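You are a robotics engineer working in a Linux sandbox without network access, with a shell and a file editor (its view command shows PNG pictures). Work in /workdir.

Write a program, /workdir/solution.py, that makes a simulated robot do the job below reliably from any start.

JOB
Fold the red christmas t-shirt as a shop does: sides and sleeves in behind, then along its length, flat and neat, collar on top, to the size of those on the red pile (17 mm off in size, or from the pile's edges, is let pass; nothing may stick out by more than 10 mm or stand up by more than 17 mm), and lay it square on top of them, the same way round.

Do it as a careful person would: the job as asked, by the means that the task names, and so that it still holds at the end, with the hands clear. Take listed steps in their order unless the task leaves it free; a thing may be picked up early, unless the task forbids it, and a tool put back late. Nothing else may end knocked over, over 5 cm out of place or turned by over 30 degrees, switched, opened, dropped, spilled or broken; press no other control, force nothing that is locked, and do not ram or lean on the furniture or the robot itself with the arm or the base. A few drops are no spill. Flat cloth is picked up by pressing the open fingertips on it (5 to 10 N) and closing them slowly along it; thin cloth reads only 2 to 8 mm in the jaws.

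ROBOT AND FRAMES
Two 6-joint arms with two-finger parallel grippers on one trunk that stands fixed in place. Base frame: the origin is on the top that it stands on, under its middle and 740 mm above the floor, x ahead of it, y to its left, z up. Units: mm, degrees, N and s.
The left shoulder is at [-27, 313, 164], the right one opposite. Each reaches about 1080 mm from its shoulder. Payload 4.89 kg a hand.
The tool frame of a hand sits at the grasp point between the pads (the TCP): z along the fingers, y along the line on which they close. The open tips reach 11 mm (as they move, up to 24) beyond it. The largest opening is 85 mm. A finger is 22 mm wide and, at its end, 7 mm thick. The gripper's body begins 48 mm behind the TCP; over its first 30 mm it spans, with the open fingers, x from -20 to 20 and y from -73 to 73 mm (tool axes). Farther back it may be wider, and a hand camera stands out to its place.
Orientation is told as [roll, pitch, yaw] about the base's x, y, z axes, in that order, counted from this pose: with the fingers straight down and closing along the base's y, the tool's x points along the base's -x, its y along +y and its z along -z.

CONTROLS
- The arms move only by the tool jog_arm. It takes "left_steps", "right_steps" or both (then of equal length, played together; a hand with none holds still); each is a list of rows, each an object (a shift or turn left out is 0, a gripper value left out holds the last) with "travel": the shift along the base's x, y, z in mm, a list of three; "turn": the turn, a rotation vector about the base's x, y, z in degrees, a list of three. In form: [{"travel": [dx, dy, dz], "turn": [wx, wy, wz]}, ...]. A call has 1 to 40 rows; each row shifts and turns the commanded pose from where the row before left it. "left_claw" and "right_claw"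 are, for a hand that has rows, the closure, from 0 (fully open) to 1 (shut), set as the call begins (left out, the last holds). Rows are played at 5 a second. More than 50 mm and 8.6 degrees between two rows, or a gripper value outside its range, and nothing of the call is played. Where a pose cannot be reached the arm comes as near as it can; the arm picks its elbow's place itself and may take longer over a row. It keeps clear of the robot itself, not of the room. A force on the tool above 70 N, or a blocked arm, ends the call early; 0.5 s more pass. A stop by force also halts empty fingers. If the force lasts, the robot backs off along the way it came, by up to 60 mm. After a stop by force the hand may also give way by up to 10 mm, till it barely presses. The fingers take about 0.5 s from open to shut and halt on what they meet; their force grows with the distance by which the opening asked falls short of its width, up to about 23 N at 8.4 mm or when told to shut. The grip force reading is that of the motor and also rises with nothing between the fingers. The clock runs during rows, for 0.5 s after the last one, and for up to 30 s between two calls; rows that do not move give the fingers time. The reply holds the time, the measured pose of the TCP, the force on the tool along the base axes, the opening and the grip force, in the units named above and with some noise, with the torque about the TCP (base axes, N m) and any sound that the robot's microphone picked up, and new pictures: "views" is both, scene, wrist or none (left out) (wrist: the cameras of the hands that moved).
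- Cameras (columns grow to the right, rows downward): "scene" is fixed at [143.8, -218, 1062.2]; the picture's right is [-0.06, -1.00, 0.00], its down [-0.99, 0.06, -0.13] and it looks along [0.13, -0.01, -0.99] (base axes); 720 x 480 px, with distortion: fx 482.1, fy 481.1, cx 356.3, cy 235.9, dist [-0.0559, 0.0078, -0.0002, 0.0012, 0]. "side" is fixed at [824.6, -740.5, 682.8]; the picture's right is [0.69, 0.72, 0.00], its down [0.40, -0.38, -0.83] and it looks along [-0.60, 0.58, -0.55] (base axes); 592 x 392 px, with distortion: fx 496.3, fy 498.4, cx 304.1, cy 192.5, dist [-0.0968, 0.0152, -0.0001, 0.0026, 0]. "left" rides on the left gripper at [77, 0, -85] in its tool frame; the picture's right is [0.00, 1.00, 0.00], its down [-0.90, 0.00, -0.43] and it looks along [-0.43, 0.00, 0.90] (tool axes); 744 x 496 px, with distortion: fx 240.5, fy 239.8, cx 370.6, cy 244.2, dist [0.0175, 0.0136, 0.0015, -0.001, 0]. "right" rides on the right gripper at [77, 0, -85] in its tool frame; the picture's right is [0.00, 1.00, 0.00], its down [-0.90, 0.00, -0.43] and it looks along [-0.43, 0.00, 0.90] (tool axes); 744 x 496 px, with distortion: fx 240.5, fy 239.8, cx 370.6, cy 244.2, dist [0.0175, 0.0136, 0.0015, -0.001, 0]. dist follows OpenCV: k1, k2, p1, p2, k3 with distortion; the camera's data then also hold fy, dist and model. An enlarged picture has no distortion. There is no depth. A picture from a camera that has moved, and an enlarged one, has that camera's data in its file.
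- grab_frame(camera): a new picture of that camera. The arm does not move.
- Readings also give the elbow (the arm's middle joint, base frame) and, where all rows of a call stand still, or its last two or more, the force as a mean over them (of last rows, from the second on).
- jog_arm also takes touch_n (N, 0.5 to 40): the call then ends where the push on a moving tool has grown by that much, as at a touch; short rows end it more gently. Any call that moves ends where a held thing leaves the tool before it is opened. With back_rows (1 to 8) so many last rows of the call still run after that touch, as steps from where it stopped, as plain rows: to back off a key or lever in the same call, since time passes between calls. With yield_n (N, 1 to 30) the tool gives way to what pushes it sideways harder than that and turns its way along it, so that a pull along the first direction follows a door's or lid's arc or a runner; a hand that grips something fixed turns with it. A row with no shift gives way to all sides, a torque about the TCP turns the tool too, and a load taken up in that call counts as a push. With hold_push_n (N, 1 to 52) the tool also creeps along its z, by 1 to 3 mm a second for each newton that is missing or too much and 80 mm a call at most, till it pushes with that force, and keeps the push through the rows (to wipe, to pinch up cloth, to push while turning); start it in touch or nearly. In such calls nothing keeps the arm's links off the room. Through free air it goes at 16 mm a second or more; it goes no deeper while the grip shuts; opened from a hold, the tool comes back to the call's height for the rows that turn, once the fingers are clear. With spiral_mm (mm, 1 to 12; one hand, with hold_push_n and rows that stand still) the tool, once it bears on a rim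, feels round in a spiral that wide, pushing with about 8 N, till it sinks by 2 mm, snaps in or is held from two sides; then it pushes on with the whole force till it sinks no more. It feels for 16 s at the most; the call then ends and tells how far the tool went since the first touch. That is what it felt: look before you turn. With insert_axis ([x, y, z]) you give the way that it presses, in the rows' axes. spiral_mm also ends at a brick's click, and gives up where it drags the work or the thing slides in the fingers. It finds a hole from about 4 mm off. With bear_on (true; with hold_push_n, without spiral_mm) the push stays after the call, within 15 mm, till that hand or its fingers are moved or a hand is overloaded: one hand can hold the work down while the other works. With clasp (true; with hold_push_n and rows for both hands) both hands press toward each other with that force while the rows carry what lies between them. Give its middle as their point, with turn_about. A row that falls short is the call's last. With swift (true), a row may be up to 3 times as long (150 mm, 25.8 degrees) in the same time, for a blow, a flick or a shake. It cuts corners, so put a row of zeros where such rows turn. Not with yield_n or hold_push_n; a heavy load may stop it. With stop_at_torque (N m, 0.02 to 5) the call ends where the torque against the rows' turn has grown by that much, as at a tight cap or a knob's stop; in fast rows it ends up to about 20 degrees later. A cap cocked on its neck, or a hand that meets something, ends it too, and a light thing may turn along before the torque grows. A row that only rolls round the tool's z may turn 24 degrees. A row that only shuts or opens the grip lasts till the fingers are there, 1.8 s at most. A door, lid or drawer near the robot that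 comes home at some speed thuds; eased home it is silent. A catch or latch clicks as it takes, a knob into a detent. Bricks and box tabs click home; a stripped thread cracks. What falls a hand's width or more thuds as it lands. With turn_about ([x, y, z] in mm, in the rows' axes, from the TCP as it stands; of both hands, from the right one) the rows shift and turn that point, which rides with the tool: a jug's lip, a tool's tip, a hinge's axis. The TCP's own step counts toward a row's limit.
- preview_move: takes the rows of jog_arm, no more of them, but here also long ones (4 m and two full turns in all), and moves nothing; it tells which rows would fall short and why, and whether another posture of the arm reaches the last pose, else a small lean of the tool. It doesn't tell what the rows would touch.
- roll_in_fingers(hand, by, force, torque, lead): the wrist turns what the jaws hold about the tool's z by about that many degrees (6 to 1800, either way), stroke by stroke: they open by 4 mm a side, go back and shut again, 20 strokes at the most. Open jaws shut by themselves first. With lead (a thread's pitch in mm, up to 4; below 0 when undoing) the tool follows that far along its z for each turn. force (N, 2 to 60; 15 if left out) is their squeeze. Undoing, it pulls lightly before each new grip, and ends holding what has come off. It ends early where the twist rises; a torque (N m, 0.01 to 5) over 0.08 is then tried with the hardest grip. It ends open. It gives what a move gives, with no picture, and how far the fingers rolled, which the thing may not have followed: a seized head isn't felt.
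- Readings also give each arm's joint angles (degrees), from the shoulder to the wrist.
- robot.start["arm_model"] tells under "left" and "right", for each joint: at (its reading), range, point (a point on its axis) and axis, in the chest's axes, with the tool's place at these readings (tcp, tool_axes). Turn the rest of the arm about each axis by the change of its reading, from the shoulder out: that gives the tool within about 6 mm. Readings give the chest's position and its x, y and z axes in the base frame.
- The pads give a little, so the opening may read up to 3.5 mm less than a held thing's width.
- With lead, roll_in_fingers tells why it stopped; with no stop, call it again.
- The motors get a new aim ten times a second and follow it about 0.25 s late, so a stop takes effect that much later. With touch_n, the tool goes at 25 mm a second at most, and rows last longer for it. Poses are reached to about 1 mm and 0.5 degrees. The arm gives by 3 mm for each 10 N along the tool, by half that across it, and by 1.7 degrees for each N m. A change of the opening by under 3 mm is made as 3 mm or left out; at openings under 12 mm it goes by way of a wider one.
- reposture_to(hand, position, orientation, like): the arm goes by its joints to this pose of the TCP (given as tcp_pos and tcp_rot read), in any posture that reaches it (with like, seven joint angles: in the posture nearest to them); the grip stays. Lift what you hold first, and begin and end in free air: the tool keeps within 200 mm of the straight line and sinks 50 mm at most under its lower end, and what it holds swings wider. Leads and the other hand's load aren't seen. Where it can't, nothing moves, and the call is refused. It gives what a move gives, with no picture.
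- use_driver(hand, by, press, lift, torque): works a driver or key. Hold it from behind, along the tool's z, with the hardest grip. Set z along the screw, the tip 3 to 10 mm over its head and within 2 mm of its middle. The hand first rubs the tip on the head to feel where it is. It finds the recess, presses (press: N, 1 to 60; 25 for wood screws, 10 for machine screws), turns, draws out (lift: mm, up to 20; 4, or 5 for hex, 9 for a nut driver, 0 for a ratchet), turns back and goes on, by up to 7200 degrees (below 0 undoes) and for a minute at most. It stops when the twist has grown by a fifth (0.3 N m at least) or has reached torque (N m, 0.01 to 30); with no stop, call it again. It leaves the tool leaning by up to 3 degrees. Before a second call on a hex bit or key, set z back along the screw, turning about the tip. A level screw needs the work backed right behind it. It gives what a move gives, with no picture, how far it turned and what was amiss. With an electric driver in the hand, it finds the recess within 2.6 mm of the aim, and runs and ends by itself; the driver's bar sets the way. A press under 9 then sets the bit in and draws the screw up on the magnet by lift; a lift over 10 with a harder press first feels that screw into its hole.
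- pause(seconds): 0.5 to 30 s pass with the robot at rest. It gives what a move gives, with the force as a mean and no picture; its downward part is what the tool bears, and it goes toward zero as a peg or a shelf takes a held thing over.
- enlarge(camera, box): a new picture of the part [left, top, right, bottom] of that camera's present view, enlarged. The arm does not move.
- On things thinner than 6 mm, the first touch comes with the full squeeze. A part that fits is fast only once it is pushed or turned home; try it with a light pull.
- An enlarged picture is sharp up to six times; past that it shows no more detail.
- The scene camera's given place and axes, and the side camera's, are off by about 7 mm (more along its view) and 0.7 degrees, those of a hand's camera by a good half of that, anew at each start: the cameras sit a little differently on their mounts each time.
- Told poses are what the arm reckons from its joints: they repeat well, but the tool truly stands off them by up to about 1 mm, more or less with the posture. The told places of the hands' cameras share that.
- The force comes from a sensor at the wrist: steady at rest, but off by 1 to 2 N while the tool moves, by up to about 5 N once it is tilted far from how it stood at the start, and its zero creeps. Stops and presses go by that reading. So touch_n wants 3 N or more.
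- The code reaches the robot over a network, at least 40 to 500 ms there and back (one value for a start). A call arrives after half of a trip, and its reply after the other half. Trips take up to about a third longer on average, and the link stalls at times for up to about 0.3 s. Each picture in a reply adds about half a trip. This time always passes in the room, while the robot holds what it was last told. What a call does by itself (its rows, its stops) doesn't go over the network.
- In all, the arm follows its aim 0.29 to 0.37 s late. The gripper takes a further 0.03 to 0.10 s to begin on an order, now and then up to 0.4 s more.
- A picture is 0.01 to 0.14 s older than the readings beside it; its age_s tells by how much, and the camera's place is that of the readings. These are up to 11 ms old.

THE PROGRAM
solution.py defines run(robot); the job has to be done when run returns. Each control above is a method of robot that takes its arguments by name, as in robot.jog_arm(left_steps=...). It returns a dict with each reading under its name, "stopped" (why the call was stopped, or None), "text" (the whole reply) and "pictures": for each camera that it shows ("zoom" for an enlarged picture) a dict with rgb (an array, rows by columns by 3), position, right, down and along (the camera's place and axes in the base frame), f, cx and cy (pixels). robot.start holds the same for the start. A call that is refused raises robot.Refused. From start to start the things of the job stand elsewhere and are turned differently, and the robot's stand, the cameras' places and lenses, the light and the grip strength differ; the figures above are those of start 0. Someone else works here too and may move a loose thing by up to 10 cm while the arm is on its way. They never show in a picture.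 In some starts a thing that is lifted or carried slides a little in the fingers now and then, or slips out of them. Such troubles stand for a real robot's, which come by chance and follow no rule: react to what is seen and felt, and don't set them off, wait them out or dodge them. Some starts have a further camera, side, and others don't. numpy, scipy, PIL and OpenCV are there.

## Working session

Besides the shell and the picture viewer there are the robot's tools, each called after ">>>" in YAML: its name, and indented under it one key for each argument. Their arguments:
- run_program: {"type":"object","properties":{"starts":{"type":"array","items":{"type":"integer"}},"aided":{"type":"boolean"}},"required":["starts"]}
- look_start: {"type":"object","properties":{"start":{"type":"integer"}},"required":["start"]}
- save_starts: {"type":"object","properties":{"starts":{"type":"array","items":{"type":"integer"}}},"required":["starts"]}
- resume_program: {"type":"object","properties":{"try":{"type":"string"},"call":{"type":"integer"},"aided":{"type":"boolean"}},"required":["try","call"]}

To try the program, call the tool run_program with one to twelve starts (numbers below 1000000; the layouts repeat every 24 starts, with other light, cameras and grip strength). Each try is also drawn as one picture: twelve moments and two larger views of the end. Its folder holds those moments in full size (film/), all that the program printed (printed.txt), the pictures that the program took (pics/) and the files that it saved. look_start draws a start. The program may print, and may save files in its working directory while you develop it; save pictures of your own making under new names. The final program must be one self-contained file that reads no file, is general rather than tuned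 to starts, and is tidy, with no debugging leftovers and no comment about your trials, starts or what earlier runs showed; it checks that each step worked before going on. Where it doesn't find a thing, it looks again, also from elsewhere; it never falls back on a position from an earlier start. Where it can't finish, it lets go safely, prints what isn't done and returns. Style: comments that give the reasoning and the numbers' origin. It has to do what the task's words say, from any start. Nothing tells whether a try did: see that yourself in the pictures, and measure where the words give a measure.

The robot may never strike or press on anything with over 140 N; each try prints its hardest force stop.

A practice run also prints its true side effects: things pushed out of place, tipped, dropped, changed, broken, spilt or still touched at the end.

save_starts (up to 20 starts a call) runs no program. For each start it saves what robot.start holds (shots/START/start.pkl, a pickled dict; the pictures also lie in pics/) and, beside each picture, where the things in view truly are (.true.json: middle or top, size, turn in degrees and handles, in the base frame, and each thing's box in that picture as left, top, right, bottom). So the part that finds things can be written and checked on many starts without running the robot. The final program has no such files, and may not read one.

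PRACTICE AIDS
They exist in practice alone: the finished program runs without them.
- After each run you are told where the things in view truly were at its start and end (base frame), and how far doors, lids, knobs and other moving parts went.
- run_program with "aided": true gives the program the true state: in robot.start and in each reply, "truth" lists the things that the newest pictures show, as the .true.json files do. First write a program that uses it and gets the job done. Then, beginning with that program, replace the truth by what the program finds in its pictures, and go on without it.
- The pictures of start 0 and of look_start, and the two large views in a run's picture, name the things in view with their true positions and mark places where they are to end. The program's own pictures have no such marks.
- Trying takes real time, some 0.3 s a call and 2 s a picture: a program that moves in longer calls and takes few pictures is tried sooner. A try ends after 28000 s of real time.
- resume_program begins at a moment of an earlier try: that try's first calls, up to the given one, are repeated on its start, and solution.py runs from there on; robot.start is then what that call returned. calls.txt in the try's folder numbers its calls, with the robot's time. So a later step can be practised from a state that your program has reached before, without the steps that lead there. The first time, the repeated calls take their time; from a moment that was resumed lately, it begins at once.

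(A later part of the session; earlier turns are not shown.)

```bash
cd /workdir; cat src/b_arm.py src/c_move.py
```

```text
# ---------------------------------------------------------------------------
# The arms' shape. A hand's pose is six numbers: the place of the shut
# fingertips, the yaw, and the lean (degrees towards x and y) of the wrist.
# ---------------------------------------------------------------------------

TIP = 24.0                      # shut fingertips beyond the TCP (data sheet)
BASES = np.array([[60.0, 420.0, 0.0], [60.0, -420.0, 0.0]])
# Link lengths as robot.start["arm_model"] gives them.
SHOULDER_Z, UPPER_ARM, FOREARM, WRIST_OFFSET, WRIST_LINK, TOOL_LINK = 164, 425, 392.2, 133.3, 100, 242


def tool_axes(pose):
    yaw, lean = np.radians(pose[..., 3]), np.radians(pose[..., 4:6])
    tilt = length(lean)[..., None] + 1e-9
    k = np.concatenate([across(lean), 0 * tilt], -1) / tilt

    def tilted(x, y):
        v = np.stack([x, y, 0 * x], -1)
        along = (k * v).sum(-1, keepdims=True)
        return v * np.cos(tilt) + np.cross(k, v) * np.sin(tilt) + k * along * (1 - np.cos(tilt))

    x, y = tilted(-np.cos(yaw), -np.sin(yaw)), tilted(-np.sin(yaw), np.cos(yaw))
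    return x, y, np.cross(x, y)


def tcp_frame(pose):
    """The TCP's place, and its turn counted from the fingers-down pose."""
    x, y, z = tool_axes(pose)
    return pose[..., :3] - TIP * z, Rotation.from_matrix(np.stack([-x, y, -z], -1))


# Each link is a row of balls: (name, radius, count). The radii are those at
# which preview_move begins to report that the arm would meet the robot.
LINKS = [("shoulder", 90, 2), ("upper", 70, 8), ("elbow", 55, 3), ("forearm", 48, 9),
         ("wrist1", 44, 4), ("wrist2", 44, 3), ("wrist3", 44, 3), ("body", 38, 2),
         ("knuckles", 15, 5), ("finger", 11, 3), ("finger", 11, 3), ("camera", 15, 2),
         ("load", 0, 3)]
BALL_LINK = np.array([name for name, _, n in LINKS for _ in range(n)])
BALL_RADIUS = np.array([float(r) for _, r, n in LINKS for _ in range(n)])
# The robot's fixed parts: both bases, and the foot, bracket and pole between them.
STAND = [((60, 420, 20), (60, 420, 175), 100, 3), ((60, -420, 20), (60, -420, 175), 100, 3),
         ((0, 0, 10), (0, 0, 50), 55, 2), ((-80, 0, 78), (25, 0, 78), 28, 4),
         ((-8, 0, 80), (-200, 0, 790), 38, 18)]
STAND_BALLS = np.concatenate([np.linspace(a, b, n) for a, b, _, n in STAND])
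STAND_RADIUS = np.array([float(r) for _, _, r, n in STAND for _ in range(n)])


def arm_shape(hand, pose, gap):
    """The arm's balls, and how far (about mm) its joints are from their ends."""
    x, y, z = tool_axes(pose)
    side = (-1, 1)[hand]
    tcp = pose[..., :3] - TIP * z
    wrist3 = tcp - TOOL_LINK * z
    out = (wrist3 - BASES[hand])[..., :2]
    swing = angle(out) - side * np.degrees(np.arcsin(np.minimum(WRIST_OFFSET / length(out), 1)))
    ahead = np.concatenate([heading(swing), 0 * swing[..., None]], -1)
    inward = side * np.cross(UP, ahead)
    link = unit(side * np.cross(z, inward))
    wrist2 = wrist3 - WRIST_LINK * link
    shoulder = BASES[hand] + SHOULDER_Z * UP + 0 * tcp
    far, high = ((wrist2 - shoulder) * ahead).sum(-1), (wrist2 - shoulder)[..., 2]
    reach = np.hypot(far, high)
    rise = np.arctan2(high, far) + np.arccos(np.clip(
        (UPPER_ARM ** 2 + reach ** 2 - FOREARM ** 2) / (2 * UPPER_ARM * reach), -1, 1))
    elbow = shoulder + UPPER_ARM * (np.cos(rise)[..., None] * ahead + np.sin(rise)[..., None] * UP)
    wrist1 = wrist2 - WRIST_OFFSET * inward
    roll = np.degrees(np.arctan2(-(y * link).sum(-1), -(x * link).sum(-1)))
    roll = pose[..., 3] - swing + wrap(roll - pose[..., 3] + swing)
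    knuckle, finger, end = (42 + 18 * gap / 85) * y, (gap / 2 + 6) * y, (12 - 12 * gap / 85) * z
    ends = [(shoulder + 70 * inward, shoulder + 142 * inward),
            (shoulder + 138 * inward, elbow + 138 * inward),
            (elbow + 150 * inward, elbow + 7 * inward), (elbow + 7 * inward, wrist1 + 7 * inward),
            (wrist1 - 10 * inward, wrist2), (wrist2 - 20 * link, wrist3 - 30 * link),
            (wrist3 - 15 * z, tcp - 165 * z), (tcp - 130 * z, tcp - 95 * z),
            (tcp - 63 * z - knuckle, tcp - 63 * z + knuckle),
            (tcp - 35 * z + finger, tcp + end + finger), (tcp - 35 * z - finger, tcp + end - finger),
            (tcp + 80 * x - 92 * z, tcp + 50 * x - 110 * z), (pose[..., :3] - 40 * UP, pose[..., :3] - 140 * UP)]
    balls = np.concatenate([np.linspace(a, b, n, axis=-2) for (a, b), (_, _, n) in zip(ends, LINKS)], -2)
    # A nearly straight elbow is slow, the last joint ends at 175 degrees and the
    # first at 170, and under a level hand the wrist may flip into another posture.
    slack = np.stack([810 - reach, reach - 130, 2 * (172 - np.abs(roll)), 2 * (165 - np.abs(swing)),
                      2 * (84 - length(pose[..., 4:6]))], -1)
    return balls, slack


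def least_distances(loaded):
    """For each ball of the arms, how near each ball of the robot may come.
    The load is the folded shirt that hangs under a hand."""
    n = len(BALL_RADIUS)
    least = np.tile(BALL_RADIUS, 2)[:, None] + np.r_[BALL_RADIUS, BALL_RADIUS, STAND_RADIUS]
    root, load = np.isin(BALL_LINK, ("shoulder", "upper")), BALL_LINK == "load"
    arm = root | np.isin(BALL_LINK, ("elbow", "forearm"))
    hand = ~arm & ~load & (BALL_LINK != "wrist1")
    tested = np.zeros(least.shape, bool)
    tested[:n, n:2 * n] = np.outer(~load, ~load) | loaded * (np.outer(load, root) | np.outer(root, load))
    for k in (0, n):
        tested[k:k + n, k:k + n] = np.outer(hand | loaded * load, root)
        tested[k:k + n, 2 * n:] = (~root & ~load)[:, None]
    # Two arms that move together lag unequally; the long links sweep widest.
    least[:n, n:2 * n] += 10 + 25 * np.logical_or.outer(*[arm & ~root] * 2)
    least[np.tile(load, 2)] -= 12   # cloth needs none of the margin that the robot keeps
    return np.where(tested, least, -1e3)


LEAST = least_distances(False), least_distances(True)
MAY_TOUCH = np.tile(np.isin(BALL_LINK, ("finger", "load")), 2)


def crowding(poses, gaps, walls, loaded, margin):
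    """For pairs of poses [n, 2, 6]: a penalty for links that come nearer than
    the margin to anything, its slope by each pose, and each pair's least room."""
    nudged = poses[None] + 0.1 * np.r_[np.zeros((1, 6)), np.eye(6)][:, None, None]
    shapes = [arm_shape(h, nudged[:, :, h], gaps[h]) for h in (0, 1)]
    balls = np.concatenate([s[0][0] for s in shapes], 1)
    count, n = balls.shape[:2]
    others = np.concatenate([balls, np.broadcast_to(STAND_BALLS, (count,) + STAND_BALLS.shape)], 1)
    square = ((balls ** 2).sum(-1)[:, :, None] + (others ** 2).sum(-1)[:, None]
              - 2 * balls @ others.transpose(0, 2, 1))
    s, i, j = np.nonzero(square < np.maximum(LEAST[loaded] + margin, 0) ** 2 - 1e-3)
    apart = balls[s, i] - others[s, j]
    depth = LEAST[loaded][i, j] + margin - length(apart)
    push = np.zeros(others.shape)
    np.add.at(push, (s, i), -2 * depth[:, None] * unit(apart))
    np.add.at(push, (s, j), 2 * depth[:, None] * unit(apart))
    push, penalty, worst = push[:, :n], (depth ** 2).sum(), np.zeros(count)
    np.maximum.at(worst, s, depth)
    radius = np.tile(BALL_RADIUS, 2)
    for normal, offset in walls + [(-UP, 0.0)]:
        depth = np.maximum(balls @ normal + radius + margin - offset, 0)
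        if normal[2]:
            depth[:, MAY_TOUCH] = 0
        push += 2 * depth[..., None] * normal
        penalty, worst = penalty + (depth ** 2).sum(), np.maximum(worst, depth.max(1))
    slope = np.zeros(poses.shape)
    for h, (moved, slack) in enumerate(shapes):
        depth = np.maximum(margin - slack[0], 0)
        penalty, worst = penalty + (depth ** 2).sum(), np.maximum(worst, depth.max(1))
        slope[:, h] = 10 * (np.einsum("ksbx,sbx->sk", moved[1:] - moved[0], push[:, h * n // 2:(h + 1) * n // 2])
                            - np.einsum("ksb,sb->sk", slack[1:] - slack[0], 2 * depth))
    return penalty, slope, margin - worst


# How far a waypoint may give to make room, at the same cost each: mm in x, y,
# z, then degrees of yaw, of lean across and of lean along the closing line.
PINCHING = (0, 0, 0, 5, 12, 3)
TIPPING = (0, 0, 0, 10, 12, 3)
SLIDING = (0, 0, 0, 40, 15, 8)
HOLDING = (0, 0, 0, 5, 15, 15)
ALOFT = (0, 0, 0, 12, 30, 30)
VIEWING = (25, 25, 15, 15, 5, 5)
PASSING = (100, 100, 30, 60, 30, 30)
IDLE = (150, 150, 80, 90, 30, 30)


def at(place, z, yaw, lean=(0, 0), give=HOLDING):
    """A waypoint: a pose, followed by how far it may give."""
    return np.r_[place[0], place[1], z, yaw, lean, give].astype(float)


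def make_room(way, gaps, walls, loaded=False, margin=14.0, leaning="out"):
    """Bend waypoints [n, 2, 12] as little as needed for the whole way to be
    free. Gives the poses, the cost of the bending and the least room."""
    wish, count = way[..., :6], len(way)
    basis = np.einsum("nhk,kl->nhkl", way[..., 6:], np.eye(6))
    basis[..., 4, 4:] = way[..., 10:11] * heading(wish[..., 3])
    basis[..., 5, 4:] = way[..., 11:12] * heading(wish[..., 3] + 90)
    step = np.diff(wish, axis=0)
    travel = length(step[..., :3]) + 2 * length(step[..., 3:])
    along = np.concatenate([[0]] + [k + np.arange(1, m + 1) / m for k, m in
                                    enumerate(np.ceil(travel.max(1) / 70 + 0.1))])
    blend = np.maximum(1 - np.abs(along[:, None] - np.arange(count)), 0)
    # A change of 10 degrees in 100 mm costs as much as one unit of give.
    stiff = np.r_[0, 0, 0, 0.3, 1, 1] / (travel[..., None] + 10)

    def bent(x):
        return np.einsum("nhk,nhkl->nhl", x.reshape(count, 2, 6), basis)

    def cost(x):
        bend = bent(x)
        penalty, slope, _ = crowding(np.einsum("sn,nhk->shk", blend, wish + bend), gaps, walls, loaded, margin)
        slope = np.einsum("sn,shk->nhk", blend, slope) / 4
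        change = np.diff(bend, axis=0)
        slope[1:] += 2 * stiff * change
        slope[:-1] -= 2 * stiff * change
        return (x @ x + penalty / 4 + (stiff * change ** 2).sum(),
                2 * x + np.einsum("nhl,nhkl->nhk", slope, basis).ravel())

    # Close to its own base an arm has to lean, and the search stays near the lean that it
    # starts from: straight out; across to the other arm, which swings the shoulder away
    # from a load; or round behind the base, which leaves the front to the other arm.
    out = wish[..., :2] - BASES[:, :2]
    lean = (unit(out + (100, 0) - (leaning != "out") * BASES[:, :2])
            * np.maximum(300 + 50 * loaded - length(out), 0)[..., None] / 5)
    if leaning == "behind":
        close = np.clip((230 - length(out)) / 100, 0, 1)[..., None]
        lean += close * (np.sign(BASES[:, :2]) * (-22, -12) - lean) + close[:, ::-1] * (45, 0)
    first = np.zeros(wish.shape)
    first[..., 4:] = np.einsum("nhkl,nhl->nhk", basis[..., 4:, 4:], lean) / np.maximum(way[..., 10:], 15) ** 2
    first = first.ravel() if loaded else min(first.ravel(), 0 * first.ravel(), key=lambda x: cost(x)[0])
    best = optimize.minimize(cost, first, jac=True, method="L-BFGS-B",
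                             options={"maxiter": 90, "ftol": 1e-4})
    poses = wish + bent(best.x)
    room = crowding(np.einsum("sn,nhk->shk", blend, poses), gaps, walls, loaded, margin)[2]
    if not way[0, :, 6:].any():     # from a tight place, any way that is no tighter will do
        room = room - min(room[0] - 1, 0)
    return poses, best.fun, room.min()

# ---------------------------------------------------------------------------
# Moving the arms
# ---------------------------------------------------------------------------

OPEN = 85.0                     # the largest opening
CLEAR = 90.0                    # fingertips this high pass over any heap of one shirt
Choice = namedtuple("Choice", "cost way hands gap")


def parked(hand, yaw=0.0):
    """Out of the way: ahead of the arm's own base and above all cloth, and so
    far out that its shoulder is swung away from the table's middle."""
    return at((340, 1.35 * BASES[hand, 1]), 260, yaw, give=IDLE)


def lowest(pose, gap):
    """The z of a pose at which its fingers touch the table. A leaning fingertip
    (22 mm wide) touches with its corner, and open fingers are shorter than
    shut ones by about gap^2 / 900."""
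    sideways, lengthways = np.abs(heading(pose[3] + np.array([0, 90])) @ np.radians(pose[4:6]))
    return 11 * sideways + (gap / 2 + 5) * lengthways - gap ** 2 / 900


class Arms:
    """Both arms, with the poses and openings that were last asked of them."""

    def __init__(self, robot):
        self.robot, self.reply = robot, robot.start
        self.poses, self.gaps, self.holding = np.zeros((2, 6)), [OPEN, OPEN], []
        self.walls, self.pile = [], None        # what to keep off, once it has been seen
        self.read_back()

    def reading(self, hand, name):
        return np.asarray(self.reply[HANDS[hand] + "_" + name], float)

    def time(self):
        return self.reply["time_s"] - self.robot.start["time_s"]

    def leeway(self):
        """By how many mm the limits on a fold are eased. They lie some mm inside
        the job's own; after two whole tries, a near miss is rather kept than undone."""
        return max(self.time() - 900, 0) / 200

    def read_back(self):
        """Take the measured poses for the commanded ones."""
        for hand in (0, 1):
            turn = Rotation.from_euler("xyz", self.reading(hand, "tcp_rot"), degrees=True)
            back = turn.apply(UP)
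            lean = unit(back[:2]) * np.degrees(np.arccos(min(back[2], 1)))
            yaw = (Rotation.from_rotvec([*across(lean), 0], degrees=True).inv() * turn).as_rotvec(degrees=True)[2]
            yaw = self.poses[hand, 3] + wrap(yaw - self.poses[hand, 3])
            self.poses[hand] = np.r_[self.reading(hand, "tcp_pos") - TIP * back, yaw, lean]

    def here(self, hand, shift=(0, 0, 0), give=HOLDING):
        return np.r_[self.poses[hand] + np.r_[shift, 0, 0, 0], give]

    @staticmethod
    def rows(poses, step, turn_step):
        """Both hands' rows from the first pair of poses through the others."""
        rows, frames = [[], []], [tcp_frame(p) for p in poses[0]]
        for start, end in zip(poses, poses[1:]):
            change = end - start
            turn = np.abs(change[:, 3]) + length(change[:, 4:])
            count = int(np.ceil(max((length(change[:, :3]) + 0.45 * turn).max() / step, turn.max() / turn_step) - 0.001))
            for k in range(1, count + 1):
                for hand in (0, 1):
                    place, rot = tcp_frame(start[hand] + change[hand] * k / count)
                    rows[hand].append({"travel": (place - frames[hand][0]).tolist(),
                                       "turn": (rot * frames[hand][1].inv()).as_rotvec(degrees=True).tolist()})
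                    frames[hand] = place, rot
        return rows

    def in_reach(self, poses):
        """Whether the robot's own check passes the way from here too."""
        for coarse in (1, 1.5, 2, 3, 5):
            left, right = self.rows([self.poses, *poses], 45 * coarse, 10 * coarse)
            if len(left) <= 40:
                break
        text = self.robot.preview_move(left_steps=left, right_steps=right)["text"] if left else ""
        if "fall short" in text: log("    preview", len(left), text[:350])  # DEV
        return "fall short" not in text

    def plan(self, tracks):
        """A free way from here through {hand: waypoints}, and its cost. A hand
        without a track steps aside if it is empty and in the way."""
        count = len(next(iter(tracks.values())))
        way = []
        for hand in (0, 1):
            aside = HOLDING if hand in self.holding or self.poses[hand, 2] < CLEAR - 5 else (150, 150, 0, 90, 30, 30)
            way.append([self.here(hand, give=np.zeros(6))]
                       + list(tracks.get(hand, [self.here(hand, give=aside)] * count)))
        # The balls are only a likeness: where the robot objects, more room is left.
        for margin in (14, 26, 40):
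            poses, cost, room = make_room(np.stack(way, 1), self.gaps, self.walls, False, margin)
            if room < 0:
                break
            if self.in_reach(poses[1:]):
                return poses[1:], cost
        raise Trouble("there is no free way")

    def play(self, poses, step=45, gaps=(), rest=0, mend=True, **options):
        """Go through pairs of poses, by at most `step` mm a row, with new
        openings {hand: gap}; then stand still for `rest` rows."""
        for hand in gaps:
            self.gaps[hand] = gaps[hand]
        rows = [some + [{}] * max(rest, not some) for some in self.rows([self.poses, *poses], step, 8)]
        self.poses, short, poses = poses[-1].copy(), False, np.array(poses)
        for k in range(0, len(rows[0]), 40):
            for hand, name in enumerate(HANDS):
                options.update({name + "_steps": rows[hand][k:k + 40], name + "_claw": 1 - self.gaps[hand] / OPEN})
            self.reply = self.robot.jog_arm(**options)
            trace_reply(self)  # DEV
            short |= "out of reach" in self.reply["text"]
            if self.reply["stopped"]:
                self.read_back()
                if "touch_n" in options:
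                    return
                if "left the tool" in self.reply["stopped"] and not self.holding:
                    # Cloth that clung to an empty finger has dropped off, as it should.
                    nearest = np.argmin(length(poses[..., :3] - self.poses[:, :3]).sum(1))
                    return self.play(poses[nearest:], step, rest=rest)
                raise Trouble("a move ended early: %s" % self.reply["stopped"])
        if short:
            # Falling short on the way does no harm if the hands get there in the end.
            self.read_back()
            off = np.abs(self.poses - poses[-1]).max()
            log("short", self.poses - poses[-1])  # DEV
            if off > (25 if mend else 5):
                raise Trouble("a place is out of reach")
            if off > 2 and mend:
                self.play(poses[-1:], mend=False)

    def move(self, tracks, **options):
        self.play(self.plan(tracks)[0], **options)

    def shift(self, shifts, **options):
        """Short straight moves: {hand: [dx, dy, dz]}."""
        self.move({hand: [self.here(hand, shift)] for hand, shift in shifts.items()}, **options)

    def way_to(self, goals):
        """Poses by which empty hands go up, over and through {hand: waypoints};
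        where that way is barred, they go higher or by their parking places."""
        rise = {h: self.here(h, (0, 0, max(0, CLEAR - self.poses[h, 2])), ALOFT) for h in goals}
        tries = []
        for detour in (0, 1, 2):
            tracks = {}
            for h, goal in goals.items():
                via = [np.r_[rise[h][:6] + (goal[0] - rise[h])[:6] * t, PASSING] for t in (1 / 3, 2 / 3)]
                for point in via:
                    point[2], point[8] = max(point[2], CLEAR + 20) + 120 * (detour == 1), 0
                    if detour == 2:
                        point[:3] = parked(h)[:3]
                tracks[h] = [rise[h], *via, *goal]
            try:
                tries.append(self.plan(tracks))
            except Trouble:
                continue
            if tries[-1][1] < 20:
                break
        if not tries:
            raise Trouble("there is no free way")
        return min(tries, key=lambda found: found[1])[0]

    def park(self, hands):
        self.play(self.way_to({h: [parked(h, np.clip(self.poses[h, 3], -100, 100))] for h in hands}))

    def unflip(self, hand):
        """An elbow that is not where arm_shape has it tells that the arm has slipped into another
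        posture, in which straight ways soon end. It goes back by its joints, high in the air."""
        elbow = arm_shape(hand, self.poses[hand], OPEN)[0][BALL_LINK == "elbow"][-1]
        if length(elbow - self.reading(hand, "elbow")) > 30:
            high = self.poses.copy()
            high[hand, 2] = max(high[hand, 2], 250)
            self.play([high])
            with contextlib.suppress(self.robot.Refused):
                self.reply = self.robot.reposture_to(hand=HANDS[hand], position=[380, 0.6 * BASES[hand, 1], 330], orientation=[0, 0, 0],
                                                     like=self.robot.start[HANDS[hand] + "_joint angles"])
            self.poses[hand, 3] = 0
            self.read_back()

    def choices(self, way, gap, orders=None, loaded=False, margin=14.0, leaning="out"):
        """Share out the tracks of a way [n, 1 or 2, 12] among the hands. The
        jaws close alike at yaws half a turn apart, so those are tried too.
        Gives each Choice that can be bent to be free, the least strained first."""
        way, choices = np.array(way), []
        for order in orders or ([(0, 1), (1, 0)] if way.shape[1] == 2 else [(0,), (1,)]):
            if len(order) == 2 and (way[:, order[1], 1] - way[:, order[0], 1]).max() > 150:
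                continue            # the arms would cross
            turned = []
            for k, hand in enumerate(order):
                options = [way[:, k] + np.eye(12)[3] * 180 * n for n in range(-3, 4)]
                turned.append([t for t in options if arm_shape(hand, t[:, :6], gap)[1][:, 2].min() > -70])
            for tracks in itertools.product(*turned):
                pairs = np.array([[self.here(h) if h in self.holding else parked(h) for h in (0, 1)]] * len(way))
                pairs[:, order] = np.stack(tracks, 1)
                pairs[..., :6], cost, room = make_room(pairs, [gap, gap], self.walls, loaded, margin, leaning)
                if room >= 5:
                    cost += sum(abs(pairs[0, h, 3] - self.poses[h, 3]) for h in order) / 200
                    choices.append(Choice(cost, pairs, list(order), gap))
        return sorted(choices, key=lambda choice: choice.cost)

    def choose(self, way, gap, orders=None):
        for choice in self.choices(way, gap, orders):
            log("choice", choice.cost, choice.hands)  # DEV
            return choice
        raise Trouble("the hands can't reach there")

    def approach(self, choice):
        """Poses by which the hands come to the choice's first waypoints."""
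        first, hands = choice.way[0], choice.hands
        goals = {h: [np.r_[first[h, :2], max(CLEAR, first[h, 2] + 60), first[h, 3:6], ALOFT], first[h]] for h in hands}
        for other in {0, 1} - set(hands) - set(self.holding):
            goals[other] = [first[other]] * 2
        for hand in hands:
            self.gaps[hand] = choice.gap
        return self.way_to(goals)

    def press(self, choice, thickness=0.0, force=7.5):
        """Press the fingertips on the cloth at the choice's first waypoints."""
        hands, gap = choice.hands, choice.gap
        *over, last = self.approach(choice)

        def down_to(z):
            target = last.copy()
            for h in hands:
                target[h, 2] += z + thickness + lowest(last[h], gap)
            return target

        def pushes():
            return np.array([self.reading(h, "wrist_force")[2] for h in hands]) - zero

        # The sensor's zero shifts with the lean, which matters to a light press.
        way, zero = [*over, down_to(30), down_to(8), down_to(0)], 0
        if force < 5:
            self.play(way[:-2], rest=1)
            way, zero = way[-2:], pushes()
        self.play(way)
        # The arm gives 0.3 mm a newton. Loose cloth gives more and a leaning
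        # finger may jam, so each step tells how long the next has to be.
        # Fingers that splay may hide the push, so they go no deeper than 12 N would take.
        stiffness, floor = np.full(len(hands), 3.3), down_to(-thickness - 3.6)[hands, 2]
        for _ in range(12):
            before, depth_left = pushes(), self.poses[hands, 2] - floor
            good = ((before > 0.67 * force) | (depth_left < 0.3)) & (before < 1.5 * force)
            if good.all():
                return
            longest = np.minimum(np.where(before > 2.5, 1.6, 3), depth_left)
            step = np.where(good, 0, np.clip((force - before) / stiffness, -3, longest))
            target = self.poses.copy()
            target[hands, 2] -= step
            with contextlib.suppress(Trouble):      # a stop by force backs off by itself
                self.play([target])
            stiffness = np.clip(np.abs(pushes() - before) / (np.abs(step) + 0.01), 0.8, 20)

    def sweep(self, hands, gap, inward):
        """Shut the pressed jaws in short steps, while the hands follow so that
        one finger stands still and the other sweeps the cloth `inward` against it."""
        start = self.poses.copy()
        for opening in np.r_[np.arange(gap - 11, 14, -11), 0]:
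            target = start.copy()
            target[hands, :3] += np.r_[inward * (gap - max(opening, 10)) / 2, (gap ** 2 - opening ** 2) / 900]
            self.play([target], gaps={h: opening for h in hands}, rest=3 * (opening == 0))
        self.holding += hands

    def pinch(self, choice, outward, thickness=0.0, force=7.5):
        """Press and close; `outward` points from each hold to the cloth's edge."""
        hands, gap = choice.hands, choice.gap
        self.press(choice, thickness, force)
        target = self.poses.copy()
        target[hands, 2] += [lowest(target[h], 0) - lowest(target[h], gap) for h in hands]
        self.play([target], gaps={h: 0 for h in hands}, rest=3)
        self.holding += hands
        if not self.holds():
            self.release(30 * outward, gap, hands, 20)
            raise Missed("the fingers did not catch the cloth")

    def holds(self, least=0.8):
        # Empty jaws read 0; this cloth reads 1.5 mm or more.
        return all(self.reading(h, "finger_gap") > least for h in self.holding)

    def check_hold(self, least=0.8):
        if not self.holds(least):
            raise Trouble("the cloth has slipped from a hand")

    def follow(self, way, **options):
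        """Carry the cloth through pairs of waypoints."""
        self.move(dict(enumerate(zip(*way))), **options)
        self.check_hold()

    def stretch(self, most):
        """Draw the hands apart till the cloth is taut. Gives their distance."""
        apart = self.poses[0, :2] - self.poses[1, :2]
        shift = np.r_[unit(apart) * (most - length(apart)) / 2, 0]
        self.shift({0: shift, 1: -shift}, step=8, touch_n=3)
        self.read_back()
        self.check_hold()
        log("span", length(self.poses[0, :2] - self.poses[1, :2]))  # DEV
        return length(self.poses[0, :2] - self.poses[1, :2])

    def stroke(self, hand, shift):
        """As much of a low stroke as leaves the pile alone. The leading
        finger's corner stands 20 mm farther from the hand's middle than its pad."""
        shares = np.linspace(0, 1, 11)
        room = self.pile.distance(self.poses[hand, :2] + np.outer(shares, shift))
        free = (room >= min(self.gaps[hand] / 2 + 20, room[0])) | (room[0] < 0)
        return np.max(shares * free.cumprod()) * shift

    def release(self, wipe=None, gap=30.0, hands=None, rise=0.0):
        """Open a little, and rise clear. The edge that was held stands between
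        the jaws; a low stroke of each hand by `wipe` lays it down first."""
        hands = list(self.holding if hands is None else hands)
        self.holding = [h for h in self.holding if h not in hands]
        if hands:
            self.play([self.poses], gaps={h: gap for h in hands})
            strokes = {h: (0, 0) if wipe is None else self.stroke(h, wipe) for h in hands}
            self.move({h: [self.here(h, (*strokes[h], rise)), self.here(h, (*strokes[h], 50), ALOFT)] for h in hands}, step=14)

    def set_down(self, place):
        """After trouble: lower whatever is still held at a place, let go and rise."""
        self.read_back()
        holding = [h for h in self.holding if self.reading(h, "finger_gap") > 0.5]
        if holding and self.poses[holding, 2].max() > CLEAR:
            if len(self.holding) == 1 and self.poses[1 - holding[0], 2] > CLEAR:
                with contextlib.suppress(Trouble):
                    self.park([1 - holding[0]])
            shift = place - self.poses[holding, :2].mean(0)
            for tracks in ({h: [self.here(h, (0, 0, max(0, 450 - self.poses[h, 2])), ALOFT),
                                self.here(h, (*shift, max(0, 450 - self.poses[h, 2])), ALOFT),
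                                self.here(h, (*shift, CLEAR - self.poses[h, 2]), ALOFT)] for h in holding},
                           {h: [self.here(h, (0, 0, CLEAR - self.poses[h, 2]), PASSING)] for h in holding}):
                with contextlib.suppress(Trouble):
                    self.move(tracks)
                    break
        with contextlib.suppress(Trouble):
            self.release(hands=[h for h in (0, 1) if h in self.holding or self.poses[h, 2] < CLEAR - 5])
        for hand in (0, 1):
            with contextlib.suppress(Trouble):
                self.unflip(hand)
```

```bash
cd /workdir; cat src/e_table.py src/f_spread.py
```

```text
class Table:
    """The table's far end, the pile and the shirt, as the hand cameras show them."""

    def __init__(self, arms):
        self.arms, self.mounts = arms, np.zeros((2, 6))
        self.fence(520.0)           # room for a first look; the far side may be a wall
        views = [self.look(np.array([260.0, 110 * s]), 380, hand, 90 * s) for hand, s in ((0, 1), (1, -1))]
        self.find_end(views)
        self.top = 40.0             # a first guess at the pile's height
        self.search_pile(views)
        self.calibrate()
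        self.measure_pile()

    def fence(self, wall):
        # A wall behind the robot is out of the cameras' sight; it can be no
        # nearer than the pole of the scene camera, which leans back to x = -205.
        self.wall = wall
        self.arms.walls = [(np.array([1.0, 0, 0]), wall - 8), (np.array([-1.0, 0, 0]), 205.0)]

    def look(self, place, z, hand=None, yaw=0.0):
        """A picture of a place, with the fingertips at height z. A lean of 15
        degrees and this lead put the place in the middle of what the fingers
        leave free."""
        arms = self.arms
        if hand is None:
            hand = 1 - arms.holding[0] if arms.holding else int(place[1] < 0)
        tips = np.minimum(place + heading(yaw) * (63 + 0.14 * z), (self.wall - 130, np.inf))
        goals = {hand: at(tips, z, yaw, 15 * heading(yaw), VIEWING)}
        if 1 - hand not in arms.holding:
            goals[1 - hand] = parked(1 - hand, np.clip(arms.poses[1 - hand, 3], -100, 100))
        arms.gaps[hand] = OPEN
        arms.play(arms.way_to({h: [goal] for h, goal in goals.items()}), rest=1)
        arms.read_back()
        return self.view(hand)

    def view(self, hand):
        """A picture from where that hand is now; with no hand, the scene camera's."""
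        arms, camera = self.arms, "scene" if hand is None else HANDS[hand]
        picture = arms.robot.grab_frame(camera=camera)["pictures"][camera]
        balls = np.concatenate([arm_shape(h, arms.poses[h], arms.gaps[h])[0] for h in (0, 1)] + [STAND_BALLS])
        # The radii hold a safety margin of about a fifth that hides nothing.
        return View(picture, np.zeros(6) if hand is None else self.mounts[hand], balls, 0.8 * np.r_[BALL_RADIUS, BALL_RADIUS, STAND_RADIUS])

    def find_end(self, views):
        """The table ends where the colour steps most along x: at the dark foot
        of a wall, or at an edge beyond which the bluish floor shows."""
        part = (MAP[:, 0, 0] > 330)[:, None], np.abs(MAP[0, :, 1]) < 330
        part = np.ix_(np.flatnonzero(part[0]), np.flatnonzero(part[1])[::6])
        places, steps = MAP[part], []
        for view in views:
            rgb = view.map(0)[part]
            bare = view.shows(places.reshape(-1, 2), 0).reshape(places.shape[:2])
            bare = ndimage.binary_erosion(bare & (redness(rgb) < RED) & (rgb.min(-1) > 40), np.ones((9, 1)))
            step = ndimage.gaussian_filter1d(np.log(rgb + 5), 2, axis=0, order=1)
            steps.append(np.ma.masked_array(step, np.dstack([~bare] * 3)))
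        steps = np.ma.concatenate(steps, 1)
        profile = np.ma.median(steps, axis=1).filled(0) * (steps.count(1) > 10)
        k = np.argmax(length(profile))
        red, _, blue = profile[max(k - 10, 0):k + 10].sum(0)
        self.end = places[k, 0, 0]
        # Blue gains about 18 % on red over an edge, and nothing on a wall.
        self.fence(2000.0 if blue - red > 0.08 else self.end - 8)
        # Up to here a hand can pinch: on the table, and with room for its knuckles.
        self.reach = min(self.end - 20, self.wall - 70)
        log("end", self.end, float(blue - red))  # DEV

    def search_pile(self, views):
        """Find the pile in these pictures, or else in pictures from elsewhere."""
        places = [np.array([x, y]) for x in (180.0, 380.0) for y in (250.0, -250.0)]
        while True:
            found = [f for f in (find_pile(view, self.top) for view in views) if f and f[0] > 0.55]
            if found:
                _, self.tree, self.pile = max(found, key=lambda f: f[0])
                return
            if not places:
                raise Trouble("the pile is not to be seen")
            views = [self.look(places.pop(0), 380)]

    def calibrate(self):
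        """Both cameras look at the pile's tree from several sides. That gives
        the errors of their mounts, and the pile's height."""
        # Near the robot, the tree is hidden from some sides by an arm's shoulder.
        sights, inwards = [], -np.sign(self.tree[1])
        stations = ((90, 320, 0, 80), (0, 220, -60, 180), (0, 220, -60, -20), (-90, 320, 0, 80),
                    (0, 300, -120, 80), (45, 260, -40, 120), (-45, 260, -40, 120), (0, 380, -100, 0))
        for hand in (0, 1):
            count = len(sights)
            for yaw, z, ahead, aside in stations:
                place = np.array([max(self.tree[0], 220) + ahead, self.tree[1] + inwards * aside])
                with contextlib.suppress(Trouble):
                    view = self.look(place, z, hand, yaw * (1, -1)[hand])
                    sights += [(hand, view.picture, np.array(view.pixels(tree, self.top)))
                               for tree in view.trees(self.top) if length(tree - self.tree) < 30
                               and view.shows(tree + 32 * heading(np.arange(0.0, 360, 45)), self.top).all()]
                if len(sights) >= count + 4:
                    break

        def misfit(x):
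            # The mounts err by about 4 mm and 0.4 degrees; a tree is found to 0.5 px.
            mounts = x[3:].reshape(2, 6)
            errors = [(View(picture, mounts[hand]).pixels(x[:2], x[2]) - pixel) / 0.5 for hand, picture, pixel in sights]
            return np.concatenate(errors + [(x[:3] - start[:3]) / (30, 30, 10), (mounts / [3, 3, 3, 0.3, 0.3, 0.3]).ravel()])

        start = np.r_[self.tree, self.top, np.zeros(12)]
        best = optimize.least_squares(misfit, start, loss="soft_l1", f_scale=2).x
        self.tree, self.top, self.mounts = best[:2], best[2], best[3:].reshape(2, 6)
        log("calib", len(sights), best, misfit(best)[:2 * len(sights)] / 2)  # DEV

    def measure_pile(self):
        """The pile's top, from straight above, where its sides don't show."""
        for _ in range(3):
            view = self.look(self.pile.origin + (10, 0), 300)
            found = find_pile(view, self.top)
            if not found or found[0] < 0.55:
                self.search_pile([])
                continue
            moved = length(found[2].origin - self.pile.origin)
            _, self.tree, self.pile = found
            patch = outlines(view.red(self.top) & filled(self.pile.corners(14)), 0)[0]
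            if moved < 40 and view.shows(patch, self.top).mean() > 0.9:
                self.pile = Box(patch, self.pile.axis)
                # The tree is on the top shirt's middle line; a lower one may show beside it.
                aside = self.pile.local(self.tree)[0]
                self.pile.origin, self.pile.size[0] = self.pile(aside, 0), self.pile.size[0] - abs(aside)
                break
        self.arms.pile = self.pile
        # The shirt is folded on the other side of the table, beyond `border`.
        self.side = -np.sign(self.pile.origin[1])
        self.border = (self.side * self.pile.corners()[:, 1]).max()
        log("pile", self.pile.origin, float(angle(self.pile.axis)) - 90, self.pile.size, self.top, self.tree, self.pile.local(self.tree))  # DEV
        snap("pile", view, self.top, self.pile.origin, 160, [self.pile.corners()])  # DEV

    def place(self, x, out):
        """The place at x, `out` mm to the working side."""
        return np.array([x, self.side * out], float)

    def can_pinch(self, places):
        """Whether open fingers (22 mm either way) stay on the table and off the pile."""
        return np.all((self.pile.distance(places) > 32) & (places[..., 0] < self.end - 14))

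    def resting_place(self):
        """Where the shirt is put down after trouble."""
        return self.place(min(320, self.end - 130), self.border + 230)

    def sight(self, view, z=CLOTH_Z, near=None):
        """The largest red patch beside the pile, or the one at a place; or None."""
        corners = self.pile.corners(8)
        corners = np.r_[view.onto(corners, self.top, z), view.onto(self.pile.corners(14), 0, z)]
        pile = filled(cv2.convexHull(np.float32(corners))[:, 0])
        red = view.red(z)
        loops = outlines(red & ~pile, 3000)
        if not loops:
            return None
        outline = loops[0] if near is None else max(loops, key=lambda loop: depth_in(loop, near))
        beside = outline + 7 * outward(outline)
        column, row = np.clip(cells(beside), 0, np.array(red.shape[::-1]) - 1).T
        seen = view.shows(beside, z) & ~pile[row, column] & (outline[:, 0] < self.end - 3)
        return Sight(view, red, outline, seen)

    def shirt(self, place, z=380, edge_z=CLOTH_Z):
        """Look at the shirt; again if it is elsewhere or partly out of sight."""
        z0 = z  # DEV
        elsewhere = [self.place(x, out) for x, out in ((280, 250), (280, -50), (280, -330), (80, 200))]
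        for _ in range(6):
            sight = self.sight(self.look(place, z), edge_z)
            if sight is None:
                if not elsewhere:
                    break
                place, z = elsewhere.pop(0), 380
            elif sight.seen.all() or length(sight.middle - place) < 70:
                sight.name, sight.z = "half" if z0 == 340 else {3: "shirt", 6: "strip", 14: "packet"}[edge_z], edge_z  # DEV
                return sight
            else:
                place = sight.middle
        raise Unseen("the shirt is not to be seen")
# ---------------------------------------------------------------------------
# Spreading the shirt: flat, face down, its hem towards the pile's side
# ---------------------------------------------------------------------------

SIDES = np.array([[-1, 1], [1, 1]])


def both(places, z, yaws, lean=(0, 0), give=HOLDING):
    """Waypoints for two hands."""
    return np.array([at(place, height, yaw, lean, give)
                     for place, height, yaw in zip(places, np.broadcast_to(z, 2), np.broadcast_to(yaws, 2))])


def spanning(middle, direction, span):
    """Two places `span` apart, the second in that direction (degrees) from the first."""
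    return middle + np.outer((-0.5, 0.5), span * heading(direction))


def closing(direction):
    """The yaw at which the jaws close along a direction."""
    return angle(direction) + 90


class Spreader:
    """A heap is opened in steps. Held up by a tip, its lowest point is the far
    end of a diagonal. Laid out by that, it shows a sleeve; laid out by both
    sleeves, its hem; and laid out by the corners of its hem, it lies flat."""

    def __init__(self, table):
        self.table, self.arms = table, table.arms
        self.layout, self.tries = None, 0
        # After a lay towards the robot the cloth is bunched up till x = flat_from,
        # and `span` is how far apart the hands had held it.
        self.flat_from, self.span = -np.inf, 0

    def spread(self, place, chest=None):
        """Gives the sight of the shirt as it lies ready for folding. It lies
        near `place`, or folded on the pile with its chest at `chest`."""
        table, arms, failures, by_hem = self.table, self.arms, 0, 0
        self.layout = self.find_layout()
        for _ in range(25):
            if failures > 6 or arms.time() > GIVE_UP_AFTER:
                break
            try:
                if chest is not None:
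                    top, chest = chest, None
                    place = self.take_from_pile(top)
                sight = table.shirt(place)
                sight.fit((self.flat_from, table.end), sight.guesses())
                on_table = sight.frame(*PATTERN.T)[:, 0] < table.end - 12
                trunk = on_table & ((PATTERN[:, 1] < 220) | (np.abs(PATTERN[:, 0]) < 105))
                flat = self.flat_from < 0 and sight.agreement(on_table) > 0.55
                log("ready?", sight.agreement(trunk), sight.agreement(on_table), sight.frame.origin, float(angle(sight.frame.axis)), sight.print_shows(sight.frame))  # DEV
                if flat and sight.agreement(trunk) > 0.7 and self.lies_right(sight):
                    return sight
                hem = self.flat_hem(sight) if flat else sight.hem(self.flat_from, self.flat_from > 0 and not arms.holding)
                sleeve, tips = self.other_sleeve(sight), self.tips(sight)
                log("spread", sight.agreement(slice(None)), flat, hem is not None, sleeve is not None, arms.holding)  # DEV
                self.flat_from = -np.inf
                if sleeve and hem is None:
                    place, by_hem = self.lay_by_sleeves(*sleeve), 0
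                # Where laying it by the hem leads nowhere, that edge is folded over or is no hem.
                elif hem is not None and failures < 3 and by_hem < 2 + flat:
                    arms.release(gap=25)
                    place = self.lay_by_hem(sight, hem, flat, 4 * failures)
                    by_hem += 0.4 if sight.agreement(trunk) > 0.75 else 1
                else:
                    arms.release(gap=25)
                    place, by_hem = self.lay_by_tail(tips), 0
                failures = 0
            except Unseen:
                arms.release(gap=25)
                chest = table.pile(0, 50)
            except Trouble as why:
                print("Trying again:", why)
                log("TROUBLE", why, traceback.extract_tb(why.__traceback__)[1:][-4:])  # DEV
                failures, self.flat_from = failures + 1, -np.inf
                place = place if isinstance(why, Missed) else table.resting_place()
                arms.set_down(place)
        raise Trouble("the shirt does not come to lie flat")

    def lies_right(self, sight):
        frame = sight.frame
        return (not sight.print_shows(frame) and frame.axis[1] * self.table.side > 0.9
                and length(frame.origin - self.layout.origin) < 70)

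    @staticmethod
    def flat_hem(sight):
        """The hem's corners; one that hangs over the table's edge is taken from the pattern."""
        tips = [sight.farthest(sight.frame(*unit(local - (0, 200))) - sight.frame.origin, sight.frame(*local), 50)
                for local in SIDES * HEM_CORNER]
        return np.array([tip[0] if tip else sight.frame(*local) for tip, local in zip(tips, SIDES * HEM_CORNER)])

    def other_sleeve(self, sight):
        """The tip of the sleeve that no hand holds, after a lay by a diagonal; or None."""
        if not self.arms.holding:
            return None
        apex = sight.farthest(np.array([1.0, 0]), sight.middle, 400)
        tips = [sight.corner(local) for local in SIDES * SLEEVE_TIP
                if sight.agreement(slice(None)) > 0.2 and sight.frame(*local)[0] > self.flat_from]
        tips = [tip for tip in tips if tip and tip[0][0] > apex[0][0] - 60]
        # No two places but the ends of a diagonal are over 495 mm apart.
        return max(tips, key=lambda tip: tip[0][0]) if tips else apex if self.span > 495 else None

    def tips(self, sight):
        """Tips to hang the shirt from, the most promising first."""
        tips = [tip for tip in sight.tips() if self.table.can_pinch(tip[0] + 12 * tip[1])]
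        if self.flat_from > 0:
            # What hung lowest between the hands is a corner that neither held.
            apex = sight.farthest(np.array([1.0, 0]), sight.middle, 400)
            flat = [sight.corner(local) for local in SIDES * HEM_CORNER if sight.frame(*local)[0] > self.flat_from]
            return [tip for tip in flat + [apex] if tip and self.table.can_pinch(tip[0] + 12 * tip[1])][:1] + tips

        # From the collar both hem corners hang equally low and would be caught
        # together; of a heap's two ends, the blunter is less likely the collar.
        def bluntness(tip):
            return (filled(sight.outline) & (length(MAP - tip[0]) < 45)).sum()

        tips = sorted(tips[:2], key=bluntness, reverse=True) + tips[2:4]
        self.tries += 1     # after a try that led nowhere, another tip comes first
        return [tips[k] for k in np.roll(np.arange(len(tips)), 1 - self.tries)]

    def take_from_pile(self, chest):
        """Open the shirt that lies on the pile. A light, narrow pinch takes only its upper half."""
        pile = self.table.pile
        tips = [(chest + u * pile.right + w * pile.axis, -pile.axis) for u, w in ((-48, 20), (48, 20), (0, -20), (0, -90))]
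        return self.lay_by_tail(tips, self.table.top + 16, 26, 4.0)

    def lay_by_tail(self, tips, surface=0.0, gap=40, force=7.5):
        """Hang the shirt from one tip, trail it over the table, and take its tail too."""
        table, arms = self.table, self.arms
        holder, outwards = int(table.side < 0), table.place(0, 1)
        x, out = min(380, table.end - 100, table.wall - 180), table.border + 120
        for tip, inward in tips:
            with contextlib.suppress(Trouble):
                choice = arms.choose([[at(tip + 12 * inward, surface + z, closing(inward), give=give)]
                                      for z, give in ((0, TIPPING), (130, ALOFT))], gap, [(holder,)])
                log("tip", tip, inward)  # DEV
                arms.pinch(choice, -inward, 2, force)
                break
        else:
            raise Missed("no tip of the shirt can be caught")
        yaw = 90 if arms.poses[holder, 3] > 0 else -90

        def find_tail():
            arms.check_hold()
            sight = table.sight(table.look(table.place(x - 30, out + 40), 280, 1 - holder))
            if sight: snap("tail", sight.view, 3, table.place(x, out + 100), 200)  # DEV
            # Nearer to the holding hand the cloth is in the air.
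            return sight and sight.farthest(-outwards, table.place(x, out + 30), 200)

        # The shirt's longest diagonal is 525 mm; held elsewhere or still folded, it hangs
        # shorter. The tail is dragged a little, so that corners of different reach come apart.
        for share, lift in ((1.0, 130 + 5 * surface), (0.68, 0)):
            arms.move({holder: [arms.here(holder, (0, 0, lift), ALOFT)] + [
                at(table.place(x, out + share * far), share * z, yaw, give=ALOFT)
                for far, z in ((0, 540), (20, 490), (120, 400), (250, 320), (380, 260))]})
            tail = find_tail()
            if tail:
                break
            arms.park([1 - holder])
        for bite in (7, 13, 18):
            if not tail or not table.can_pinch(tail[0] + bite * tail[1]):
                raise Trouble("the shirt's tail is not to be seen")
            tip, inward = tail
            log("tail", tip, inward)  # DEV
            with contextlib.suppress(Missed):
                arms.pinch(arms.choose([[at(tip + bite * inward, 0, closing(inward), give=PINCHING)]], 32, [(1 - holder,)]), -inward)
                break
            tail = find_tail()
        else:
            raise Trouble("the shirt's tail can't be caught")
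        # Below a diagonal, the other sleeve hangs 312 mm deep.
        self.span = self.hang([arms.here(h, (0, 0, 100 * (h != holder)), ALOFT) for h in (0, 1)])
        place = self.lay_towards_robot(self.span, 312 if self.span > 470 else 270)
        # That sleeve now lies farthest from the robot, and nearer to the hem's corner
        # than to the first sleeve. The hand on that one keeps its hold for now.
        red = MAP[table.view(None).red(CLOTH_Z)]
        red = red[(np.abs(red[:, 1] - place[1]) < 230) & (red[:, 0] < table.end + 20) & (table.pile.distance(red) > 40)]
        apex = red[red[:, 0] > red[:, 0].max() - 25].mean(0) if len(red) else place
        log("apex", apex, arms.poses[:, :2])  # DEV
        arms.release(gap=25, hands=[int(np.argmin(length(arms.poses[:, :2] - apex)))])
        return place

    def lay_by_sleeves(self, tip, inward):
        """One hand holds a sleeve already; the other takes this tip."""
        table, arms = self.table, self.arms
        for bite in (12, 20, 28):
            grasp = np.minimum(tip + bite * inward, (table.reach, np.inf))
            if not table.can_pinch(grasp):
                continue
            with contextlib.suppress(Missed):
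                arms.pinch(arms.choose([[at(grasp, 0, closing(inward), give=TIPPING)]], 36, [(1 - arms.holding[0],)]), -inward)
                break
        else:
            raise Missed("the sleeve can't be caught")
        span = self.hang([arms.here(h, (*(0.1 * (arms.poses[1 - h, :2] - arms.poses[h, :2])), 150), ALOFT) for h in (0, 1)])
        place = self.lay_towards_robot(span, SLEEVE_TIP[1] + 8)
        arms.release(gap=25)
        return place

    def hang(self, lifted):
        """Lift the shirt between the hands and draw it taut. Gives their distance."""
        table, arms = self.table, self.arms
        middle = table.place(min(400, table.wall - 130), table.border + 215)
        places = spanning(middle, -90, max(length(arms.poses[0, :3] - arms.poses[1, :3]) - 15, 250))
        arms.follow([lifted, both(places, 380, np.floor(arms.poses[:, 3] / 180) * 180 + 90, give=ALOFT)])
        return arms.stretch(540)

    def lay_towards_robot(self, span, depth):
        """Draw the shirt, which hangs `depth` below the hands, over the table
        so that its lower edge lies flat."""
        table, arms = self.table, self.arms
        out, yaws, span = table.border + 215, arms.poses[:, 3], span - 12
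        far, last_span = min(table.end - 48, table.wall - 110, 510), min(span - 50, 300)
        # The outer hand has to keep 205 mm from the base of its arm.
        beside = max(BASES[0, 1] - (out + last_span / 2), 0)
        near = max(BASES[0, 0] + np.sqrt(max(205 ** 2 - beside ** 2, 0)), 185) + 15
        # Trailing cloth sags so that each mm of height costs about 0.68 mm of
        # its length. The hands stop pulling where its edge has come to `far`.
        last_z = np.clip((depth - (far - near)) / 0.68, 45, 260)
        way = [both(spanning(table.place(x, out), -90, apart), z, yaws, give=ALOFT)
               for x, z, apart in ((far + 30, 370, span), (far + 30, 310, span),
                                   ((far + near) / 2, (310 + last_z) / 2, span - 10),
                                   (near, last_z, min(span - 30, 380)), (near - 15, 22, last_span))]
        arms.follow(way)
        self.flat_from = near + 10
        log("laid", float(near), float(far), float(last_z))  # DEV
        return table.place((far + near) / 2 - 30, out)

    def find_layout(self):
        """Where the shirt shall lie: its hem beside the pile, and both the hem's corners in reach."""
        table = self.table
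        x = min(table.end - 178, table.wall - 280, 330)
        # The collar has to touch down at x = 320 or more to pass the nearest arm's base.
        collar = max(min(x + 80, table.reach - 165), x + 45, 320)
        layout = Frame(table.place(x, max(table.border + 32, -110)), table.place(collar - x, 455))
        log("layouts", layout.origin, layout.axis)  # DEV
        return layout

    def lay_by_hem(self, sight, hem, flat, deeper):
        """Hang the shirt from its hem and draw it over the table, face down if that can be told."""
        # A shallow bite keeps the flap that stands up between the jaws short.
        table, arms, gap, bite = self.table, self.arms, 28, 8 + deeper
        frame = sight.frame if flat else Frame(hem.mean(0), across(hem[1] - hem[0]))
        grasps = hem + bite * frame.axis + np.outer((13, -13), frame.right)
        grasps[:, 0] = np.minimum(grasps[:, 0], table.end - 20)
        grasps += np.outer(np.clip(34 - table.pile.distance(grasps), 0, 25), 1.3 * frame.axis)
        if not table.can_pinch(grasps):
            raise Trouble("the hem lies too near the pile")
        held = bite + gap / 2
        middle, direction = grasps.mean(0), angle(grasps[1] - grasps[0])
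        span = min(length(grasps[1] - grasps[0]), 2 * HEM_CORNER[0] - 26)
        goal, axis = self.layout.origin, self.layout.axis
        # The collar touches down 470 mm from the hem's place and is then drawn a little.
        top, yaw = goal + 490 * axis, closing(frame.axis)
        lifted = middle + 100 * frame.axis

        def rising(turn):
            return [both(grasps, 0, yaw, give=PINCHING),
                    both(spanning(middle + 50 * frame.axis, direction, span - 20), 150, yaw, give=ALOFT)] + [
                both(spanning(lifted + t * (top - lifted), direction + share * turn, span - 20), z, yaw + share * turn, give=ALOFT)
                for t, share, z in ((0.1, 0.25, 400), (0.3, 0.6, 450), (0.65, 0.9, 450))]

        def laying(direction, span, yaws):
            # The hem's edge ends `held` beyond the fingertips.
            return [both(spanning(goal + (held + far) * axis, direction, span), z, yaws, -lean * axis, give)
                    for far, z, lean, give in ((465, 440, 25, ALOFT), (465, 395, 25, ALOFT), (340, 340, 25, ALOFT),
                                               (170, 190, 20, ALOFT), (50, 50, 12, ALOFT), (0, 8, 7, HOLDING))]

        # Drawn with its trunk trailing as it now lies, the shirt keeps its upper
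        # face up; after half a turn more it shows the other. Till it lies flat
        # the print may be covered, and a much easier way is then preferred.
        keep = wrap(angle(axis) - angle(frame.axis))
        worth = (1000 if flat else 10) * (1 if sight.print_shows(frame) else -1)
        choices = []
        for turn, bonus in ((keep, -worth), (keep - 180, worth), (keep + 180, worth)):
            # The arm on the working side ends at the nearer corner, or the arms would cross.
            order = (0, 1) if (heading(direction + turn)[0] > 0) == (table.side > 0) else (1, 0)
            try:
                if abs(turn) < (215 if flat else 150):
                    choice = arms.choose(rising(turn) + laying(direction + turn, span, yaw + turn), gap, [order])
                    choices.append((choice.cost - bonus, turn, choice))
            except Trouble:
                continue
        if not choices:
            raise Trouble("the hem is out of reach")
        _, turn, choice = min(choices, key=lambda c: c[0])
        log("hem", float(keep), float(turn), worth, choice.hands, goal, axis)  # DEV

        def spanned(way, span):
            way = way.copy()
            way[..., :2] = way[..., :2].mean(1, keepdims=True) + unit(way[..., :2] - way[:, ::-1, :2]) * span / 2
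            return way

        arms.pinch(choice, -frame.axis)
        arms.follow([*choice.way[1:5], *spanned(choice.way[5:6], span - 20)])
        span = arms.stretch(2 * HEM_CORNER[0]) - 8
        arms.follow(spanned(choice.way[6:], span), step=35)
        arms.release(-(held + 20) * axis, 25)
        return goal + 210 * axis
```

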